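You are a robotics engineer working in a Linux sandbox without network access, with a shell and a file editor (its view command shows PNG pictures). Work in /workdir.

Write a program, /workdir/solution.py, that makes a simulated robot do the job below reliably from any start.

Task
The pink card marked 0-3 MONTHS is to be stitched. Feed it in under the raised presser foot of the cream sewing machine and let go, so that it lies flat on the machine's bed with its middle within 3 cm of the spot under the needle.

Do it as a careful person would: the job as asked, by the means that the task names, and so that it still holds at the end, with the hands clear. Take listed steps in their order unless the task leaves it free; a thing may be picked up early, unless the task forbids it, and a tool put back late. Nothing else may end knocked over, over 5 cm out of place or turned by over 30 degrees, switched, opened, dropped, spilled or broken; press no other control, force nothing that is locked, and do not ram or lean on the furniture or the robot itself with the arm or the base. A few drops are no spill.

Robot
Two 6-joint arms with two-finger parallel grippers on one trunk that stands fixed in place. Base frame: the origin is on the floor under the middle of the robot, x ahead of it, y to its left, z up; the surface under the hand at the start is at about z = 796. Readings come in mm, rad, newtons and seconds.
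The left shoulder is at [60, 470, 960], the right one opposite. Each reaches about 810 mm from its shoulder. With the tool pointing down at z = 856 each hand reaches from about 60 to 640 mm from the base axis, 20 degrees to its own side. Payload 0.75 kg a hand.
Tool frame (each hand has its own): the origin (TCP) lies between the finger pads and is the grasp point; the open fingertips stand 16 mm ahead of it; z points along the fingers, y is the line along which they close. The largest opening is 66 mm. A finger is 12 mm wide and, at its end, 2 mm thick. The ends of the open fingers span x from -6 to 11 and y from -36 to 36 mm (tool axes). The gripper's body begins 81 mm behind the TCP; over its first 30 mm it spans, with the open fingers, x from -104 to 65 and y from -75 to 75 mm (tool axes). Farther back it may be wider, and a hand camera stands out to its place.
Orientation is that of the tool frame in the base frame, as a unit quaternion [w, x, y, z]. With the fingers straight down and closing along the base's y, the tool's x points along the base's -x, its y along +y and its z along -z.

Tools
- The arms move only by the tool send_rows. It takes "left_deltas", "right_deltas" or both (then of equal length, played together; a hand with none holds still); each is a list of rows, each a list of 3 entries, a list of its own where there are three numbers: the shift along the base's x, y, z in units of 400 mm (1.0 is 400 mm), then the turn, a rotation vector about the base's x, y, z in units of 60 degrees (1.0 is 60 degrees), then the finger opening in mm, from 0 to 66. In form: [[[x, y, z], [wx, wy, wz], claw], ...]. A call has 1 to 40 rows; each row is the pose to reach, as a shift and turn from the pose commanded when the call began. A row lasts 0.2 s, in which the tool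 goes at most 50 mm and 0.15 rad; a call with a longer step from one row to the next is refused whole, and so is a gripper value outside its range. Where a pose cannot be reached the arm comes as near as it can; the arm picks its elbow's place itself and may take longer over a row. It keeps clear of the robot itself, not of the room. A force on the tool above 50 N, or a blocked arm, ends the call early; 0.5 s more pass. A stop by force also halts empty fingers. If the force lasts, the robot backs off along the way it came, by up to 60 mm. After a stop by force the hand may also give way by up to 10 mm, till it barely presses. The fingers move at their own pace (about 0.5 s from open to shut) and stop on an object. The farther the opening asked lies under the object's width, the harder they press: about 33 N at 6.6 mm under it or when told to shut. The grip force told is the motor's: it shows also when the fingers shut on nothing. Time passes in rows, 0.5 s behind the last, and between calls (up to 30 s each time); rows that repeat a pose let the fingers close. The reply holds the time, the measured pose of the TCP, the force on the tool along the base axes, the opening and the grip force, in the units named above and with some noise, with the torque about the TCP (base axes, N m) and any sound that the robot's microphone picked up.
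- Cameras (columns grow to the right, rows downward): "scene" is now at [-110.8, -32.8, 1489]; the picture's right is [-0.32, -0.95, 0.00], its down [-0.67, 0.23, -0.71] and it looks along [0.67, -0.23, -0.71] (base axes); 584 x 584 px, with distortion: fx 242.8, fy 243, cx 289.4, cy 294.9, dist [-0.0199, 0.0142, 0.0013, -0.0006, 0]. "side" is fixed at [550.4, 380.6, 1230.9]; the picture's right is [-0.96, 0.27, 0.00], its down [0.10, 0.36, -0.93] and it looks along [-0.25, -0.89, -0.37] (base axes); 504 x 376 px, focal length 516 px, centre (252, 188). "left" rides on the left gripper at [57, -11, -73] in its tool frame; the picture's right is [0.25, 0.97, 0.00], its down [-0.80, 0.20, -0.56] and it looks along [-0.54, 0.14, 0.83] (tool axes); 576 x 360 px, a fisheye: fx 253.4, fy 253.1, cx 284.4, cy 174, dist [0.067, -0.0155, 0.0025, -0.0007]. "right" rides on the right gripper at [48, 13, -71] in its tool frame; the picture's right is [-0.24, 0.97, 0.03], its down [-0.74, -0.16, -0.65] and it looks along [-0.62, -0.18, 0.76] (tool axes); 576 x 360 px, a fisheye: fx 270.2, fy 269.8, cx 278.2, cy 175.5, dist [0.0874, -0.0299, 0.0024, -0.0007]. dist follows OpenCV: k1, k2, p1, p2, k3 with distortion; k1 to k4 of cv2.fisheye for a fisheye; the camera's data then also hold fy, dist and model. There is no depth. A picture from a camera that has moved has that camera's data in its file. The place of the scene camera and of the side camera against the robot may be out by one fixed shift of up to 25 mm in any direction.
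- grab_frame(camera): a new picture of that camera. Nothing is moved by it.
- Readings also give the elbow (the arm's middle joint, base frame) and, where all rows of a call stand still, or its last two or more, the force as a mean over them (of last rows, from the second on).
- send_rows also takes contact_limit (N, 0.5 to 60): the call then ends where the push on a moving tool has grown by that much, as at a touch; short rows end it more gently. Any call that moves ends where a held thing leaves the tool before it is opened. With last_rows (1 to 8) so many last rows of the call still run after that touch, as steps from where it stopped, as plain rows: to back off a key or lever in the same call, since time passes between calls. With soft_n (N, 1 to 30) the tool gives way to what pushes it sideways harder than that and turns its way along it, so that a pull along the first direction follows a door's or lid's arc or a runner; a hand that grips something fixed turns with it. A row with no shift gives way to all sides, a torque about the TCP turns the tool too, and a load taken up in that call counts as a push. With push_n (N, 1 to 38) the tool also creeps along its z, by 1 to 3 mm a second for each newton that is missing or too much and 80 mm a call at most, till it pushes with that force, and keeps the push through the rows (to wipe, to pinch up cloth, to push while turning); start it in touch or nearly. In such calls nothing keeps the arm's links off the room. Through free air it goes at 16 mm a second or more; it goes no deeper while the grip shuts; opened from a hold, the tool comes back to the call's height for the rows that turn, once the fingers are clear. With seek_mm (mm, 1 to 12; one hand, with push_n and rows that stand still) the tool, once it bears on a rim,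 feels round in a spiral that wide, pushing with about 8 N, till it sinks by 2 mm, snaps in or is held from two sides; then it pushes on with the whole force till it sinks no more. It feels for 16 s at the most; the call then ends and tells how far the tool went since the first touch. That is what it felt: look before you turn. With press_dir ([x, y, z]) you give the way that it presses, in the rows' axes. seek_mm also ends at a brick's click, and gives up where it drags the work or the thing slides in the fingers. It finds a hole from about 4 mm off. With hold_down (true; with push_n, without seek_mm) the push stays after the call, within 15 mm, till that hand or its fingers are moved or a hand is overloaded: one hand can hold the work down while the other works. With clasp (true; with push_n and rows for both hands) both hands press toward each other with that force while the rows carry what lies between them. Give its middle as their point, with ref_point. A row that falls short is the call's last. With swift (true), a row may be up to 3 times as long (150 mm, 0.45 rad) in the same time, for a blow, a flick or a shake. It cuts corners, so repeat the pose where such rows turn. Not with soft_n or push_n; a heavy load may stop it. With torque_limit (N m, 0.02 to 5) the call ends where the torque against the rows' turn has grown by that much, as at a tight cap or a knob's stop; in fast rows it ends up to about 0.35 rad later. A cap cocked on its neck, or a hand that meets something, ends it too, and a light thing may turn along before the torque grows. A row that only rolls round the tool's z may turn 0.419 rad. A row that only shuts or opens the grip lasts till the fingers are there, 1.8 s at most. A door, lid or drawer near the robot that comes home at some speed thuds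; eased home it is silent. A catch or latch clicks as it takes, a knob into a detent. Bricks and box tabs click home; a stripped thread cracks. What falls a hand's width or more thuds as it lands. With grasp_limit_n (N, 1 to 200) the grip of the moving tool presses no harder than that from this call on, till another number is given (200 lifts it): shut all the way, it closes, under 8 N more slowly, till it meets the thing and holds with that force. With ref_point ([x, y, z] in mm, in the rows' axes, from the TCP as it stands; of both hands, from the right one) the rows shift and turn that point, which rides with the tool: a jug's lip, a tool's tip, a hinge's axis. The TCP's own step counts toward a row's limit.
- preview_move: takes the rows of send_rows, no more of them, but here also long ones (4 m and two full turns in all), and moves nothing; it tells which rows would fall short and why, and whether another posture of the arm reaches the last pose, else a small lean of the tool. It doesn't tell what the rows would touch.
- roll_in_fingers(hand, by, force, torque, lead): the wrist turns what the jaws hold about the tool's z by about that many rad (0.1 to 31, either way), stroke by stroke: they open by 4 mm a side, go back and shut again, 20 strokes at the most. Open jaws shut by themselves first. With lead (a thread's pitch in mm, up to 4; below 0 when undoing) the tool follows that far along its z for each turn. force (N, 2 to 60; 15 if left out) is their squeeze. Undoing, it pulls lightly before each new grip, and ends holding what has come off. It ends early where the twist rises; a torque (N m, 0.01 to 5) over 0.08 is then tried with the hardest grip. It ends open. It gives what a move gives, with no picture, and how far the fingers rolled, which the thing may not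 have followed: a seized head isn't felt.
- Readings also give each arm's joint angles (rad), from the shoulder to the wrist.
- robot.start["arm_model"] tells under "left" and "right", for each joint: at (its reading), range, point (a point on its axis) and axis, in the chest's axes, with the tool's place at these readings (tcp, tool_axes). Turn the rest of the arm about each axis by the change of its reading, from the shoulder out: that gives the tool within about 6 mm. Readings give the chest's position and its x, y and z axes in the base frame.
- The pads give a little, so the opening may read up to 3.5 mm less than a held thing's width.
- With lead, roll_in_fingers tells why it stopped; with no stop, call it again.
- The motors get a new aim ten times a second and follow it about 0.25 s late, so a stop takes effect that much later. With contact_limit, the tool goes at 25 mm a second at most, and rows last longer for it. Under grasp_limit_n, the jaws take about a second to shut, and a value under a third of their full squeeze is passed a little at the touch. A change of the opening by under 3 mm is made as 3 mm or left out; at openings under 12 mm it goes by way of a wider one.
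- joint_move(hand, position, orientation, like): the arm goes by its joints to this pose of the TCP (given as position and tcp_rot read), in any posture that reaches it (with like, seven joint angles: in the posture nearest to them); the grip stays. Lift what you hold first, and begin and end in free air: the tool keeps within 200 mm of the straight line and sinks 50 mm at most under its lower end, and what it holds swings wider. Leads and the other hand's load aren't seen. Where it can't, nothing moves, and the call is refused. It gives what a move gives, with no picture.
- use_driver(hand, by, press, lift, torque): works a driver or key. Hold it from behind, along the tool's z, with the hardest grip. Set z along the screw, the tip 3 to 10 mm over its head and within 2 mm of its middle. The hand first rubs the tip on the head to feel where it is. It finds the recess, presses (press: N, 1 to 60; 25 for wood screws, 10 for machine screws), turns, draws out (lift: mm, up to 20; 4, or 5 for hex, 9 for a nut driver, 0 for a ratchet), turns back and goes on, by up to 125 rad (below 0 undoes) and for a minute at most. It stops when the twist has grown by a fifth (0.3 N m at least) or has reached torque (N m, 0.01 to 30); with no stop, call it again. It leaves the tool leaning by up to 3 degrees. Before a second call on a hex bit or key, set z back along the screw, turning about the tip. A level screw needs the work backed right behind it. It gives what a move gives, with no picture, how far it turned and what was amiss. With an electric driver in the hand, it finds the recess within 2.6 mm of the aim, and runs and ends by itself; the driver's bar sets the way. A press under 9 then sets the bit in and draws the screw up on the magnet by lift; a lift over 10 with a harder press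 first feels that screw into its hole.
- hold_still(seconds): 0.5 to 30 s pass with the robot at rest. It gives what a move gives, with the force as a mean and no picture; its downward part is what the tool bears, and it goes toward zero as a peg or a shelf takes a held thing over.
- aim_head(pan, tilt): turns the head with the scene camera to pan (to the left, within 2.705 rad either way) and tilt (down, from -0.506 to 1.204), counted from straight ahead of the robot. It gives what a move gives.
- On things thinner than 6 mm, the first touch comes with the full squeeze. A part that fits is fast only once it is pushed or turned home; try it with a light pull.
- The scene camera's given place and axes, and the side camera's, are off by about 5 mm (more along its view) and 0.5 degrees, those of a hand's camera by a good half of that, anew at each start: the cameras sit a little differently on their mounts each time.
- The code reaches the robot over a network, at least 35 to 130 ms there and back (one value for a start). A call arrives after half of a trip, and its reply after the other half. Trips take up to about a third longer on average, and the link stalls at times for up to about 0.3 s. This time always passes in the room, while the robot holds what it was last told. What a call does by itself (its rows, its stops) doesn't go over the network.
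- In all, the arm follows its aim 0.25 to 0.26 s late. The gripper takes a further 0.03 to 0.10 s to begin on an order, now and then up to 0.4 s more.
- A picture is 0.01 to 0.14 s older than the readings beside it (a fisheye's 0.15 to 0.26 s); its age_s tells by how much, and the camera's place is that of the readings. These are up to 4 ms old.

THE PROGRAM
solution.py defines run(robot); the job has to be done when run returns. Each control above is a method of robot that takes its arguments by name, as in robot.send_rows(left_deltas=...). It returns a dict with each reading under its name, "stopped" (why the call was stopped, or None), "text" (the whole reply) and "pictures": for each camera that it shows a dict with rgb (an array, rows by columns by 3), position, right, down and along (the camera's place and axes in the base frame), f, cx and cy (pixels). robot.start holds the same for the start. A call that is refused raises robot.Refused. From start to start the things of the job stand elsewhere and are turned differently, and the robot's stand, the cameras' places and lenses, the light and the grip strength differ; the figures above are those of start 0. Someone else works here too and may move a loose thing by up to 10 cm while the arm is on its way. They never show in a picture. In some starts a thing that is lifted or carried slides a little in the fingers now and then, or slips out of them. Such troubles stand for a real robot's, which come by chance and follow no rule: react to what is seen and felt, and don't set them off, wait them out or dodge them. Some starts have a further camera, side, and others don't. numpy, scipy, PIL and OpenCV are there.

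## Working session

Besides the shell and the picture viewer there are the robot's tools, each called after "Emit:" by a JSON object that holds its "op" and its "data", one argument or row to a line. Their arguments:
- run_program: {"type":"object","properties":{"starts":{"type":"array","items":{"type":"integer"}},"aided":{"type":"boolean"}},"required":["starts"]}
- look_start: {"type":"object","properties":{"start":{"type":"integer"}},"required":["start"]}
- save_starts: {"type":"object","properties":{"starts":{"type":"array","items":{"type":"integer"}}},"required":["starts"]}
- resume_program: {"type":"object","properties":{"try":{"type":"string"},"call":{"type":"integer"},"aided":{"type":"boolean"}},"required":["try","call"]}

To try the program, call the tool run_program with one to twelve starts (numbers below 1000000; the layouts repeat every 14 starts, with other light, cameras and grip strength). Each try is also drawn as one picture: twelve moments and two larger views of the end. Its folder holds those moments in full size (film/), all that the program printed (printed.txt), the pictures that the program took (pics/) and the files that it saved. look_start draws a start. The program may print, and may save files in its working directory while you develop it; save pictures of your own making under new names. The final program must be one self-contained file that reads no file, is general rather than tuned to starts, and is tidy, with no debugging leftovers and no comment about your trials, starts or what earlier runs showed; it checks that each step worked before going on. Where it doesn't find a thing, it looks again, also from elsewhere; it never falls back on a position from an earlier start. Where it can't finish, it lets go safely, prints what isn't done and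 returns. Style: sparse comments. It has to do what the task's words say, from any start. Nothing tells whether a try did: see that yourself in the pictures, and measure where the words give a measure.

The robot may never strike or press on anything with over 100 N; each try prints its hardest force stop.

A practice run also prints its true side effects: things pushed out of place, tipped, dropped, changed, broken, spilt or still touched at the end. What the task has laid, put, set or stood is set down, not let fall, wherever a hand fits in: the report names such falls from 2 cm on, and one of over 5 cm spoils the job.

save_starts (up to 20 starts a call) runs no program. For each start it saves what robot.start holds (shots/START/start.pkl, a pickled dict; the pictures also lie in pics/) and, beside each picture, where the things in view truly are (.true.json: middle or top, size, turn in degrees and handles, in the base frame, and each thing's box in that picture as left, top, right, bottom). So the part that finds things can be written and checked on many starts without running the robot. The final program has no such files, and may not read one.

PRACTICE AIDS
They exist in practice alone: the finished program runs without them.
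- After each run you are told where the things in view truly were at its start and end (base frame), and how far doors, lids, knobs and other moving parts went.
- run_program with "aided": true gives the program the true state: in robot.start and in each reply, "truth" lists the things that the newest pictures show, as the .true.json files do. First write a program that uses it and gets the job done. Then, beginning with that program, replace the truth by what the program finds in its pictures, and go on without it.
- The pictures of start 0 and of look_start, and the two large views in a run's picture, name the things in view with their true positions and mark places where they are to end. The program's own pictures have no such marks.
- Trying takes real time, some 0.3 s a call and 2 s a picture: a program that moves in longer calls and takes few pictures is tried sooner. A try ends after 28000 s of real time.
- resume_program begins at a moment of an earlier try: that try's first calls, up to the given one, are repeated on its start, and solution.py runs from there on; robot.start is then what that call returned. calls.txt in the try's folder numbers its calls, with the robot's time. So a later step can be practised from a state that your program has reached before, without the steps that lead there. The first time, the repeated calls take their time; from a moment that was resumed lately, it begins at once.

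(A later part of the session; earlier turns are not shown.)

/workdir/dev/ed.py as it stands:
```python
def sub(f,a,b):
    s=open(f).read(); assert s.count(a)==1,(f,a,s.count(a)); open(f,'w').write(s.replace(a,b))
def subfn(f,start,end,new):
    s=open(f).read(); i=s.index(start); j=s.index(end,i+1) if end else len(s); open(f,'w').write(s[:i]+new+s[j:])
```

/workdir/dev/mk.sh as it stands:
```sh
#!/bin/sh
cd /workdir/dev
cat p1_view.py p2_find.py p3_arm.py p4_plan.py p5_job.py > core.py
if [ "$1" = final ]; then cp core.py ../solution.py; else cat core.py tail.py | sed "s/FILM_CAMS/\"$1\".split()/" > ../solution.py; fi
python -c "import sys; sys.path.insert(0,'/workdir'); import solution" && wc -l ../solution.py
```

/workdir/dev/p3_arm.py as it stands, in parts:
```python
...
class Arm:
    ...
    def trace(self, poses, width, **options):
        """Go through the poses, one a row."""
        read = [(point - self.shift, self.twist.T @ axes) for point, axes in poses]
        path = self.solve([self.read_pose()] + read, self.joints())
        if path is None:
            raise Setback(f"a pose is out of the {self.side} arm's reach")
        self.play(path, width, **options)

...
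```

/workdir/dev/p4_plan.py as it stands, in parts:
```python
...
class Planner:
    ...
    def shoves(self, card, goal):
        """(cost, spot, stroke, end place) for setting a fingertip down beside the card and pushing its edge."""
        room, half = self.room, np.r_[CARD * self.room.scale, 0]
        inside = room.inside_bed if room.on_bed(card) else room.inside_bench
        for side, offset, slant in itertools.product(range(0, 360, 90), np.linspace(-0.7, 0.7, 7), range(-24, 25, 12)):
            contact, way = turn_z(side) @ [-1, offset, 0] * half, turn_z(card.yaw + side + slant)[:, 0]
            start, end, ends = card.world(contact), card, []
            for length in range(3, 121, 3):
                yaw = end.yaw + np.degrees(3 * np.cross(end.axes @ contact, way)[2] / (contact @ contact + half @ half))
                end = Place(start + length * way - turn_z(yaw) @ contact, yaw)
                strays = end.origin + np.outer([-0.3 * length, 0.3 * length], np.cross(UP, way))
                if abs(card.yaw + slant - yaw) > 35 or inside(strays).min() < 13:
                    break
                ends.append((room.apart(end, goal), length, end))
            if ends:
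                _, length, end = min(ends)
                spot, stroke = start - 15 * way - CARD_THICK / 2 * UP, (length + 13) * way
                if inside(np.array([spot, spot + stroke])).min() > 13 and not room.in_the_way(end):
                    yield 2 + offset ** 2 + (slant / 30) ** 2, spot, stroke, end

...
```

Emit:
{"op": "run_program", "data": {
  "starts": [3,7,9,10,11,13],
  "aided": true
}}

```text
start 3: the program ran to its end; ended at 176 s after 96 calls; force stops 0; side effects: none; picture: runs/023_start3/film.png
truly, at the start (base frame, mm): store card middle [375.0, -211.0, 909.0], turned 178.0 degrees; sewing machine bed top [555.0, -430.0, 981.0], turned -92.0 degrees; blue bib middle [467.0, 459.0, 908.0], its own corners [[542.0, 534.0, 908.0], [408.0, 541.0, 908.0], [395.0, 387.0, 908.0], [529.0, 380.0, 909.0]], 100% lying open; sewing machine sew button middle [513.0, -481.0, 1140.0], slid to -0.0 (shut 0.0, open 3.0); sewing machine foot lever middle [541.0, -356.0, 1117.0], turned to 0.1 degrees (shut 0.0, open 50.0); sewing machine needle bar middle [554.0, -409.0, 1053.0], slid to 1.0 (shut 0.0, open 28.0); yarn winder crank middle [643.0, 492.0, 970.0], turned to -0.0 degrees (shut 0.0, open 360.0); sewing machine presser foot middle [569.0, -410.0, 1027.0], slid to 0.0 (shut 0.0, open 24.0); denim patch middle [460.0, 250.0, 909.0], its own corners [[529.0, 310.0, 908.0], [406.0, 315.0, 913.0], [392.0, 193.0, 908.0], [516.0, 186.0, 908.0]], 100% lying open; sewing machine middle [562.0, -535.0, 1071.0], turned -92.0 degrees; sewing machine stitch dial middle [472.0, -671.0, 1075.0], turned to 0.0 degrees (shut 0.0, open 120.0); yarn winder cone middle [744.0, 516.0, 1003.0], turned to -0.0 degrees (shut 0.0, open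 360.0); sewing machine power switch middle [459.0, -699.0, 937.0], slid to -0.0 (shut 0.0, open 15.0); fabric shaver power switch middle [639.0, -210.0, 996.0], slid to -0.0 (shut 0.0, open 15.0); bag strap middle [738.0, 323.0, 909.0], turned 178.0 degrees
truly, at the end (base frame, mm): store card middle [548.0, -398.0, 982.0], turned 150.0 degrees; sewing machine bed top [555.0, -430.0, 981.0], turned -92.0 degrees; sewing machine stitch dial middle [472.0, -671.0, 1075.0], turned to 0.0 degrees (shut 0.0, open 120.0); sewing machine sew button middle [513.0, -481.0, 1140.0], slid to -0.0 (shut 0.0, open 3.0); sewing machine power switch middle [459.0, -699.0, 937.0], slid to -0.0 (shut 0.0, open 15.0); sewing machine middle [562.0, -535.0, 1071.0], turned -92.0 degrees; sewing machine foot lever middle [541.0, -356.0, 1117.0], turned to 0.1 degrees (shut 0.0, open 50.0); sewing machine needle bar middle [554.0, -409.0, 1053.0], slid to 1.5 (shut 0.0, open 28.0); blue bib middle [467.0, 459.0, 908.0], its own corners [[542.0, 534.0, 908.0], [408.0, 541.0, 908.0], [395.0, 387.0, 908.0], [529.0, 380.0, 909.0]], 100% lying open
truly, parts that move: sewing machine sew button slides from 0 (shut) to 3 (open) mm: -0 at the start, -0 to -0 on the way, -0 at the end; sewing machine foot lever turns from 0 (shut) to 50 (open) degrees: 0.1 at the start, 0.1 to 0.1 on the way, 0.1 at the end; sewing machine needle bar slides from 0 (shut) to 28 (open) mm: 1 at the start, 1 to 1.5 on the way, 1.5 at the end; yarn winder crank turns from 0 (shut) to 360 (open) degrees: -0 at the start, -0 to -0 on the way, -0 at the end; sewing machine presser foot slides from 0 (shut) to 24 (open) mm: 0 at the start, 0 to 0 on the way, 0 at the end; sewing machine stitch dial turns from 0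 (shut) to 120 (open) degrees: 0 at the start, 0 to 0 on the way, 0 at the end; yarn winder cone turns from 0 (shut) to 360 (open) degrees: -0 at the start, -0 to -0 on the way, -0 at the end; sewing machine power switch slides from 0 (shut) to 15 (open) mm: -0 at the start, -0 to -0 on the way, -0 at the end
slide take_and_feed slide Done: the card lies on the bed, its middle 10 mm from the needle.

start 7: the program ran to its end; ended at 262 s after 126 calls; force stops 0; side effects: none; picture: runs/023_start7/film.png
truly, at the start (base frame, mm): store card middle [524.0, -55.0, 910.0], turned -178.0 degrees; sewing machine bed top [584.0, -334.0, 983.0], turned -88.0 degrees; blue bib middle [427.0, 560.0, 909.0], its own corners [[497.0, 641.0, 909.0], [361.0, 638.0, 909.0], [359.0, 482.0, 909.0], [495.0, 484.0, 910.0]], 100% lying open; denim patch middle [435.0, 347.0, 910.0], its own corners [[501.0, 413.0, 909.0], [375.0, 409.0, 914.0], [371.0, 284.0, 909.0], [497.0, 287.0, 909.0]], 100% lying open; sewing machine foot lever middle [564.0, -260.0, 1121.0], turned to 0.1 degrees (shut 0.0, open 50.0); yarn winder crank middle [602.0, 606.0, 972.0], turned to -0.0 degrees (shut 0.0, open 360.0); sewing machine sew button middle [545.0, -389.0, 1144.0], slid to -0.0 (shut 0.0, open 3.0); sewing machine needle bar middle [581.0, -313.0, 1057.0], slid to 1.0 (shut 0.0, open 29.0); sewing machine presser foot middle [596.0, -313.0, 1030.0], slid to 0.0 (shut 0.0, open 24.0); belt punch lever middle [700.0, 256.0, 1156.0], turned to -0.0 degrees (shut 0.0, open 32.0); yarn winder cone middle [703.0, 639.0, 1005.0], turned to -0.0 degrees (shut 0.0, open 360.0); bag strap middle [711.0, 442.0, 910.0], turned -178.0 degrees; bag strap middle [713.0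, 395.0, 910.0], turned -178.0 degrees; belt punch ram middle [731.0, 257.0, 1065.0], slid to -0.0 (shut 0.0, open 40.0); sewing machine middle [599.0, -440.0, 1075.0], turned -88.0 degrees; sewing machine stitch dial middle [518.0, -584.0, 1078.0], turned to 0.0 degrees (shut 0.0, open 120.0)
truly, at the end (base frame, mm): store card middle [573.0, -307.0, 984.0], turned 138.0 degrees; sewing machine bed top [584.0, -334.0, 983.0], turned -88.0 degrees; sewing machine stitch dial middle [518.0, -584.0, 1078.0], turned to 0.0 degrees (shut 0.0, open 120.0); blue bib middle [427.0, 560.0, 909.0], its own corners [[497.0, 641.0, 909.0], [361.0, 638.0, 909.0], [359.0, 482.0, 909.0], [495.0, 484.0, 910.0]], 100% lying open; sewing machine hand wheel middle [608.0, -656.0, 1137.0], turned to -0.0 degrees (shut 0.0, open 360.0); sewing machine power switch middle [507.0, -614.0, 938.0], slid to -0.0 (shut 0.0, open 15.0); sewing machine sew button middle [545.0, -389.0, 1144.0], slid to -0.0 (shut 0.0, open 3.0); sewing machine middle [599.0, -440.0, 1075.0], turned -88.0 degrees; yarn winder crank middle [602.0, 606.0, 972.0], turned to -0.0 degrees (shut 0.0, open 360.0)
truly, parts that move: sewing machine foot lever turns from 0 (shut) to 50 (open) degrees: 0.1 at the start, 0.1 to 0.1 on the way, 0.1 at the end; yarn winder crank turns from 0 (shut) to 360 (open) degrees: -0 at the start, -0 to -0 on the way, -0 at the end; sewing machine sew button slides from 0 (shut) to 3 (open) mm: -0 at the start, -0 to -0 on the way, -0 at the end; sewing machine needle bar slides from 0 (shut) to 29 (open) mm: 1 at the start, 1 to 1.3 on the way, 1.3 at the end; sewing machine presser foot slides from 0 (shut) to 24 (open) mm: 0 at the start, 0 to 0 on the way, 0 at the end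; belt punch lever turns from 0 (shut) to 32 (open) degrees: -0 at the start, -0 to -0 on the way, -0 at the end; yarn winder cone turns from 0 (shut) to 360 (open) degrees: -0 at the start, -0 to -0 on the way, -0 at the end; belt punch ram slides from 0 (shut) to 40 (open) mm: -0 at the start, -0 to -0 on the way, -0 at the end
slide Setback: the card did not follow the finger. slide slide take_and_feed Done: the card lies on the bed, its middle 8 mm from the needle.

start 9: the program ran to its end; ended at 170 s after 94 calls; force stops 0; side effects: none; picture: runs/023_start9/film.png
truly, at the start (base frame, mm): store card middle [581.0, -269.0, 835.0], turned -180.0 degrees; sewing machine bed top [619.0, -474.0, 901.0], turned -90.0 degrees; sewing machine sew button middle [582.0, -522.0, 1047.0], slid to -0.0 (shut 0.0, open 3.0); sewing machine foot lever middle [603.0, -406.0, 1026.0], turned to 0.1 degrees (shut 0.0, open 50.0); blue bib middle [510.0, 337.0, 835.0], its own corners [[576.0, 408.0, 835.0], [453.0, 410.0, 835.0], [446.0, 269.0, 835.0], [569.0, 267.0, 836.0]], 100% lying open; hook rail first hook middle [514.0, 801.0, 1066.0], turned to 0.0 degrees (shut 0.0, open 42.0); hook rail second hook middle [577.0, 768.0, 1051.0], turned to 42.0 degrees (shut 0.0, open 42.0); sewing machine presser foot middle [630.0, -455.0, 944.0], slid to 0.0 (shut 0.0, open 22.0); yarn winder crank middle [670.0, 373.0, 891.0], turned to -0.0 degrees (shut 0.0, open 360.0); sewing machine stitch dial middle [551.0, -696.0, 987.0], turned to 0.0 degrees (shut 0.0, open 120.0); sewing machine middle [629.0, -570.0, 984.0], turned -90.0 degrees; hook rail third hook middle [640.0, 801.0, 1066.0], turned to 0.0 degrees (shut 0.0, open 42.0); yarn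 winder cone middle [761.0, 398.0, 921.0], turned to -0.0 degrees (shut 0.0, open 360.0); denim patch middle [510.0, 145.0, 835.0], its own corners [[571.0, 202.0, 835.0], [458.0, 204.0, 839.0], [450.0, 91.0, 835.0], [564.0, 89.0, 835.0]], 100% lying open; sewing machine power switch middle [540.0, -723.0, 861.0], slid to -0.0 (shut 0.0, open 13.0)
truly, at the end (base frame, mm): store card middle [617.0, -448.0, 902.0], turned 132.0 degrees; sewing machine bed top [619.0, -474.0, 901.0], turned -90.0 degrees; hook rail first hook middle [514.0, 801.0, 1066.0], turned to 0.0 degrees (shut 0.0, open 42.0); sewing machine stitch dial middle [551.0, -696.0, 987.0], turned to 0.0 degrees (shut 0.0, open 120.0); sewing machine sew button middle [582.0, -522.0, 1047.0], slid to -0.0 (shut 0.0, open 3.0); hook rail second hook middle [577.0, 768.0, 1051.0], turned to 42.0 degrees (shut 0.0, open 42.0)
truly, parts that move: sewing machine sew button slides from 0 (shut) to 3 (open) mm: -0 at the start, -0 to -0 on the way, -0 at the end; sewing machine foot lever turns from 0 (shut) to 50 (open) degrees: 0.1 at the start, 0.1 to 0.1 on the way, 0.1 at the end; hook rail first hook turns from 0 (shut) to 42 (open) degrees: 0 at the start, 0 to 0 on the way, 0 at the end; hook rail second hook turns from 0 (shut) to 42 (open) degrees: 42 at the start, 42 to 42 on the way, 42 at the end; sewing machine presser foot slides from 0 (shut) to 22 (open) mm: 0 at the start, 0 to 0 on the way, 0 at the end; yarn winder crank turns from 0 (shut) to 360 (open) degrees: -0 at the start, -0 to -0 on the way, -0 at the end; sewing machine stitch dial turns from 0 (shut) to 120 (open) degrees: 0 at the start, 0 to 0 on the way, 0 at the end; hook rail third hook turns from 0 (shut) to 42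 (open) degrees: 0 at the start, 0 to 0 on the way, 0 at the end
slide take_and_feed slide Done: the card lies on the bed, its middle 7 mm from the needle.

start 10: the program ran to its end; ended at 238 s after 123 calls; force stops 0; side effects: none; picture: runs/023_start10/film.png
truly, at the start (base frame, mm): store card middle [438.0, -43.0, 933.0], turned 179.0 degrees; sewing machine bed top [500.0, -272.0, 1007.0], turned -91.0 degrees; sewing machine foot lever middle [485.0, -196.0, 1147.0], turned to 0.1 degrees (shut 0.0, open 50.0); sewing machine sew button middle [457.0, -325.0, 1171.0], slid to -0.0 (shut 0.0, open 3.0); sewing machine needle bar middle [499.0, -251.0, 1082.0], slid to 1.0 (shut 0.0, open 29.0); denim patch middle [394.0, 426.0, 933.0], its own corners [[465.0, 488.0, 933.0], [338.0, 492.0, 938.0], [326.0, 366.0, 933.0], [453.0, 361.0, 933.0]], 100% lying open; sewing machine presser foot middle [514.0, -251.0, 1055.0], slid to 0.0 (shut 0.0, open 25.0); blue bib middle [400.0, 641.0, 933.0], its own corners [[475.0, 718.0, 933.0], [338.0, 724.0, 933.0], [326.0, 566.0, 933.0], [463.0, 560.0, 934.0]], 100% lying open; sewing machine middle [509.0, -380.0, 1100.0], turned -91.0 degrees; sewing machine stitch dial middle [418.0, -520.0, 1104.0], turned to 0.0 degrees (shut 0.0, open 120.0); yarn winder crank middle [580.0, 676.0, 997.0], turned to -0.0 degrees (shut 0.0, open 360.0); belt punch lever middle [656.0, 316.0, 1183.0], turned to -0.0 degrees (shut 0.0, open 32.0); sewing machine power switch middle [405.0, -550.0, 962.0], slid to -0.0 (shut 0.0, open 15.0); fabric shaver power switch middle [585.0, 39.0, 1024.0], slid to -0.0 (shut 0.0, open 15.0); belt punch ram middle [688.0, 315.0, 1091.0], slid to -0.0 (shut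 0.0, open 41.0); bag strap middle [678.0, 455.0, 934.0], turned 179.0 degrees
truly, at the end (base frame, mm): store card middle [499.0, -250.0, 1009.0], turned 158.0 degrees; sewing machine bed top [500.0, -272.0, 1007.0], turned -91.0 degrees; sewing machine stitch dial middle [418.0, -520.0, 1104.0], turned to 0.0 degrees (shut 0.0, open 120.0); sewing machine hand wheel middle [504.0, -598.0, 1163.0], turned to 0.0 degrees (shut 0.0, open 360.0); sewing machine power switch middle [405.0, -550.0, 962.0], slid to -0.0 (shut 0.0, open 15.0); blue bib middle [400.0, 641.0, 933.0], its own corners [[475.0, 718.0, 933.0], [338.0, 724.0, 933.0], [326.0, 566.0, 933.0], [463.0, 560.0, 934.0]], 100% lying open; sewing machine sew button middle [457.0, -325.0, 1171.0], slid to -0.0 (shut 0.0, open 3.0); denim patch middle [394.0, 426.0, 933.0], its own corners [[465.0, 488.0, 933.0], [338.0, 492.0, 938.0], [326.0, 366.0, 933.0], [453.0, 361.0, 933.0]], 100% lying open; sewing machine middle [509.0, -380.0, 1100.0], turned -91.0 degrees; yarn winder crank middle [580.0, 676.0, 997.0], turned to -0.0 degrees (shut 0.0, open 360.0); snap press lever middle [631.0, -781.0, 1183.0], turned to -0.0 degrees (shut 0.0, open 32.0)
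truly, parts that move: sewing machine foot lever turns from 0 (shut) to 50 (open) degrees: 0.1 at the start, 0.1 to 0.1 on the way, 0.1 at the end; sewing machine sew button slides from 0 (shut) to 3 (open) mm: -0 at the start, -0 to -0 on the way, -0 at the end; sewing machine needle bar slides from 0 (shut) to 29 (open) mm: 1 at the start, 1 to 1.3 on the way, 1.3 at the end; sewing machine presser foot slides from 0 (shut) to 25 (open) mm: 0 at the start, 0 to 0 on the way, 0 at the end; sewing machine stitch dial turns from 0 (shut) to 120 (open) degrees: 0 at the start, 0 to 0 on the way, 0 at the end; yarn winder crank turns from 0 (shut) to 360 (open) degrees: -0 at the start, -0 to -0 on the way, -0 at the end; belt punch lever turns from 0 (shut) to 32 (open) degrees: -0 at the start, -0 to -0 on the way, -0 at the end; sewing machine power switch slides from 0 (shut) to 15 (open) mm: -0 at the start, -0 to -0 on the way, -0 at the end
slide Setback: the card did not follow the finger. slide slide take_and_feed Done: the card lies on the bed, its middle 3 mm from the needle.

start 11: the program ran to its end; ended at 420 s after 249 calls; force stops 0; side effects: none; picture: runs/023_start11/film.png
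truly, at the start (base frame, mm): store card middle [568.0, -347.0, 925.0], turned -174.0 degrees; sewing machine bed top [632.0, -616.0, 999.0], turned -84.0 degrees; blue bib middle [422.0, 276.0, 925.0], its own corners [[487.0, 362.0, 925.0], [351.0, 352.0, 925.0], [358.0, 194.0, 925.0], [495.0, 204.0, 926.0]], 100% lying open; hook rail first hook middle [375.0, 793.0, 1183.0], turned to 0.0 degrees (shut 0.0, open 42.0); yarn winder crank middle [596.0, 333.0, 988.0], turned to -0.0 degrees (shut 0.0, open 360.0); sewing machine foot lever middle [608.0, -542.0, 1138.0], turned to 0.1 degrees (shut 0.0, open 50.0); yarn winder cone middle [695.0, 372.0, 1022.0], turned to -0.0 degrees (shut 0.0, open 360.0); hook rail middle hook middle [586.0, 814.0, 1183.0], turned to 0.0 degrees (shut 0.0, open 42.0)
truly, at the end (base frame, mm): store card middle [628.0, -594.0, 1000.0], turned -172.0 degrees; sewing machine bed top [632.0, -616.0, 999.0], turned -84.0 degrees; hook rail first hook middle [375.0, 793.0, 1183.0], turned to 0.0 degrees (shut 0.0, open 42.0); sewing machine sew button middle [596.0, -673.0, 1162.0], slid to -0.0 (shut 0.0, open 3.0); sewing machine foot lever middle [608.0, -542.0, 1138.0], turned to 0.1 degrees (shut 0.0, open 50.0); hook rail middle hook middle [586.0, 814.0, 1183.0], turned to 0.0 degrees (shut 0.0, open 42.0); sewing machine needle bar middle [628.0, -595.0, 1073.0], slid to 1.3 (shut 0.0, open 29.0); sewing machine stitch dial middle [581.0, -871.0, 1095.0], turned to 0.0 degrees (shut 0.0, open 120.0)
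truly, parts that move: hook rail first hook turns from 0 (shut) to 42 (open) degrees: 0 at the start, 0 to 0 on the way, 0 at the end; yarn winder crank turns from 0 (shut) to 360 (open) degrees: -0 at the start, -0 to -0 on the way, -0 at the end; sewing machine foot lever turns from 0 (shut) to 50 (open) degrees: 0.1 at the start, 0.1 to 0.1 on the way, 0.1 at the end; yarn winder cone turns from 0 (shut) to 360 (open) degrees: -0 at the start, -0 to -0 on the way, -0 at the end; hook rail middle hook turns from 0 (shut) to 42 (open) degrees: 0 at the start, 0 to 0 on the way, 0 at the end; sewing machine sew button slides from 0 (shut) to 3 (open) mm: -0 at the start, -0 to -0 on the way, -0 at the end; sewing machine needle bar slides from 0 (shut) to 29 (open) mm: 1 at the start, 1 to 1.3 on the way, 1.3 at the end; sewing machine stitch dial turns from 0 (shut) to 120 (open) degrees: 0 at the start, 0 to 0 on the way, 0 at the end
slide Setback: the card did not follow the finger. slide slide slide slide slide slide slide take_and_feed Done: the card lies on the bed, its middle 0 mm from the needle.

start 13: the program ran to its end; ended at 150 s after 77 calls; force stops 0; side effects: none; picture: runs/023_start13/film.png
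truly, at the start (base frame, mm): store card middle [657.0, -218.0, 812.0], turned 180.0 degrees; sewing machine bed top [719.0, -468.0, 877.0], turned -90.0 degrees; blue bib middle [617.0, 335.0, 811.0], its own corners [[682.0, 405.0, 811.0], [561.0, 408.0, 811.0], [553.0, 268.0, 812.0], [674.0, 265.0, 812.0]], 100% lying open; hook rail first hook middle [624.0, 794.0, 1040.0], turned to 0.0 degrees (shut 0.0, open 42.0); sewing machine sew button middle [682.0, -515.0, 1021.0], slid to -0.0 (shut 0.0, open 3.0); sewing machine foot lever middle [704.0, -401.0, 1000.0], turned to 0.1 degrees (shut 0.0, open 50.0); yarn winder crank middle [775.0, 369.0, 868.0], turned to -0.0 degrees (shut 0.0, open 360.0)
truly, at the end (base frame, mm): store card middle [706.0, -437.0, 878.0], turned 159.0 degrees; sewing machine bed top [719.0, -468.0, 877.0], turned -90.0 degrees
truly, parts that move: hook rail first hook turns from 0 (shut) to 42 (open) degrees: 0 at the start, 0 to 0 on the way, 0 at the end; sewing machine sew button slides from 0 (shut) to 3 (open) mm: -0 at the start, -0 to -0 on the way, -0 at the end; sewing machine foot lever turns from 0 (shut) to 50 (open) degrees: 0.1 at the start, 0.1 to 0.1 on the way, 0.1 at the end; yarn winder crank turns from 0 (shut) to 360 (open) degrees: -0 at the start, -0 to -0 on the way, -0 at the end; sewing machine presser foot slides from 0 (shut) to 22 (open) mm: 0 at the start, 0 to 0 on the way, 0 at the end; fabric shaver power switch slides from 0 (shut) to 13 (open) mm: -0 at the start, -0 to -0 on the way, -0 at the end; sewing machine stitch dial turns from 0 (shut) to 120 (open) degrees: 0 at the start, 0 to 0 on the way, 0 at the end; sewing machine power switch slides from 0 (shut) to 13 (open) mm: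 -0 at the start, -0 to -0 on the way, -0 at the end
slide take_and_feed Done: the card lies on the bed, its middle 17 mm from the needle.
```

```bash
cd /workdir/dev; cp p?_*.py bak3/; cat > slides.py <<'EOF'
import sys,re,glob,numpy as np
from mont import loadlog
np.set_printoptions(precision=0, suppress=True, linewidth=200)
num=lambda s:np.array(re.findall(r'-?\d+\.?\d*',s),float)
I=lambda v:np.round(v).astype(int)
w=lambda a:(a+90)%180-90
for f in sorted(f for a in sys.argv[1:] for f in glob.glob(f'/workdir/runs/{a}/trace.txt')):
    txt=open(f).read(); T=txt.split('> slide')
    if len(T)<2: continue
    B=num([l for l in txt.split('\n') if 'find_bench' in l and 'P(' in l][-1].split('P(')[1]); a=np.radians(B[3]); R=np.array([[np.cos(a),-np.sin(a)],[np.sin(a),np.cos(a)]])
    for prev,t in zip(T,T[1:]):
        t=t.split('> step')[0];L=t.split('\n')
        try:
            pl=next(l for l in L if 'plan_slide' in l); ax=num(pl.split('press=')[1])[3:6]; end=num(pl.split('end=')[1]); goal=num(L[0])
            seen=[num(l.split('P(')[1]) for l in L if 'see_card' in l and 'P(' in l]
            d=lambda p:I(np.r_[(p[:2]-seen[0][:2])@R,w(p[3]-seen[0][3])])
            h=num(next(l for l in L if 'pressed' in l).split('xy')[0])[-1]
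            print(f.split('/')[3][9:],pl.split('arm=')[1][0],'face' if 'on_face=True' in pl else 'edge',I(ax),'goal',d(goal),'plan',d(end),'got',d(seen[-1]),'in %.0f'%((seen[-1][:2]-B[:2])@R)[0],'h %.1f'%h,*[l[9:] for l in L if 'Setb' in l])
        except Exception as e: print(f.split('/')[3][9:],'-',[l for l in L if 'Setb' in l])
EOF
python slides.py '023*'; python feeds.py '023*'; grep plan_take ../runs/023_start11/trace.txt | cut -c1-150
```

```text
10 r face [28 66  0] goal [-174    0    0] plan [-174    0    0] got [-24   0   0] in 169 h 2.2 the card did not follow the finger.
10 r edge [10 58  0] goal [-105   40    0] plan [-108   28   -3] got [-89  52 -28] in 82 h 2.5
10 r edge [60 58  0] goal [-62   0   1] plan [-63   6   0] got [-57  14   1] in 25 h 2.2
11 r face [33 73  0] goal [-200 -240    0] plan [-200 -240    0] got [-17 -21   0] in 203 h 0.4 the card did not follow the finger.
11 r edge [11 66  0] goal [-138 -200    0] plan [ -47 -110    3] got [ -12 -102   12] in 191 h -0.3
11 r edge [-41  58   0] goal [-126 -200    0] plan [-101  -60   12] got [-86 -68  30] in 105 h 0.3
11 r edge [29 50  0] goal [-85   0   0] plan [-60  34 -10] got [-56  35  -7] in 49 h -0.1
11 r edge [12 58  0] goal [  17 -120   -1] plan [  25 -118    2] got [  30 -105  -16] in 79 h -1.2
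11 r edge [19 58  0] goal [-14 -40  -2] plan [ -6 -41  -5] got [ -5 -29 -16] in 74 h -0.4
11 r edge [15 58  0] goal [ -9 -40  -2] plan [ -6 -42  -4] got [ -6 -37 -11] in 68 h -1.3
11 r edge [11 58  0] goal [-46   0  -1] plan [-47   2  -1] got [-42  -2   2] in 24 h -1.4
13 r face [43 58  0] goal [-143    0    0] plan [-143    0    0] got [-134    1   -4] in 29 h 0.3
3 r face [39 73  0] goal [-47  40   0] plan [-47  40   0] got [-44  41   0] in 23 h 1.5
3 r face [-1 45 90] goal [28 -4  0] plan [23 -4  0] got [23 -3  1] in 246 h 3.0
7 r face [42 50  0] goal [-181    0    0] plan [-181    0    0] got [-35  -1  -2] in 166 h 0.1 the card did not follow the finger.
7 r edge [44 50  0] goal [-144    0    0] plan [-118    4    0] got [-112    7   -5] in 52 h -0.6
7 r edge [73 58  0] goal [-32   0   0] plan [-33  -3  -1] got [-24  11 -10] in 27 h -2.2
9 r face [21 73  0] goal [-178  -40    0] plan [-178  -40    0] got [-171  -36   -6] in 27 h 0.9
9 r face [16 45 90] goal [21  5  0] plan [21  5  0] got [23  4 -2] in 235 h 6.0
023_start10 p20 [ 43. -11. -28.] [ 37. -12. -30.] [ 35. -10. -30.] 2.2T 2.2T plate 0.65 dz -1 feed [-1. 22.] off [ 5. -9.  9.]
023_start11 p10 [ 42.  -7. -11.] [ 39. -10.  -9.] [37. -4. -7.] 2.0T 2.0T plate 0.67 dz 4 feed [15. 28.] off [ 1. -8. -2.]
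023_start13 p20 [39. 11. -4.] [48.  9. -4.] [36. 13. -3.] 2.0T 2.0T plate 0.58 dz 3 feed [-9. 28.] off [-10.   3. -10.]
023_start3 p10 [ 43.   4. -10.] [ 36.   3. -10.] [ 28.   3. -11.] 2.1T 2.1T plate 0.67 dz 0 feed [-21.  22.] off [-11.  -3.   0.]
023_start7 p10 [ 42. -15. -36.] [ 26.  -7. -34.] [ 33. -10. -37.] 2.3T 2.3T plate 0.55 dz -0 feed [-7. 22.] off [ 3. -6.  1.]
023_start9 p20 [ 24. -34. -75.] [ 22. -39. -76.] [ 12. -29. -78.] 2.1T 1.9T plate 0.58 dz 4 feed [20. 22.] off [-20.   1.  10.]
  plan_take 14.9s {card=P([ 393.4 -608.2  924.1] 5.7) yaw=25.800 held=P([44.5 -4.5  0. ] -20.1) scoop=([ 342.3 -627.9  944.4] R[25.8 10.  90. ]) joint
  plan_take 16.3s {card=P([ 391.4 -589.2  924.1] 6.0) yaw=35.800 held=P([ 43.6 -12.5   0. ] -29.8) scoop=([ 343.2 -608.7  945.1] R[35.8 15.  90. ]) jo
  plan_take 12.1s {card=P([ 401.8 -691.   924.1] 17.3) yaw=15.800 held=P([44.  -7.8  0. ] 1.5) scoop=([ 347.7 -698.3  944.4] R[15.8 10.  90. ]) joints
  plan_take 12.2s {card=P([ 388.4 -559.3  924.1] 47.5) yaw=45.800 held=P([43.4 -5.1  0. ] 1.7) scoop=([ 347.4 -594.1  944.4] R[45.8 10.  90. ]) joints
  plan_take 11.7s {card=P([ 397.  -644.1  924.1] 40.9) yaw=25.800 held=P([44.5 -4.5  0. ] 15.1) scoop=([ 345.9 -663.8  944.4] R[25.8 10.  90. ]) joint
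  plan_take 7.0s {card=P([ 399.6 -669.2  924.1] 26.2) yaw=15.800 held=P([44.  -7.8  0. ] 10.4) scoop=([ 345.4 -676.4  944.4] R[15.8 10.  90. ]) joints
  plan_take 8.0s {card=P([ 402.5 -698.   924.1] 12.1) yaw=15.800 held=P([42.  -7.4  0. ] -3.7) scoop=([ 350.4 -705.   944.4] R[15.8 10.  90. ]) joints
  plan_take 5.2s {card=P([ 402.1 -694.7  924.1] 2.7) yaw=15.800 held=P([45.9  3.1  0. ] -13.1) scoop=([ 349.1 -712.9  944.4] R[15.8 10.  90. ]) joints
  plan_take 2.9s {card=P([ 406.3 -695.5  924.1] 4.9) yaw=15.800 held=P([42.1 -7.4  0. ] -10.9) scoop=([ 354.1 -702.5  944.4] R[15.8 10.  90. ]) joints
```

```bash
cd /workdir/dev; python - <<'EOF'
from ed import *
sub('p4_plan.py','range(3, 121, 3)','range(3, 91, 3)')
sub('p4_plan.py','[-0.3 * length, 0.3 * length]','[-0.4 * length, 0.4 * length]')
EOF
./mk.sh ""
```

```text
1443 ../solution.py
```

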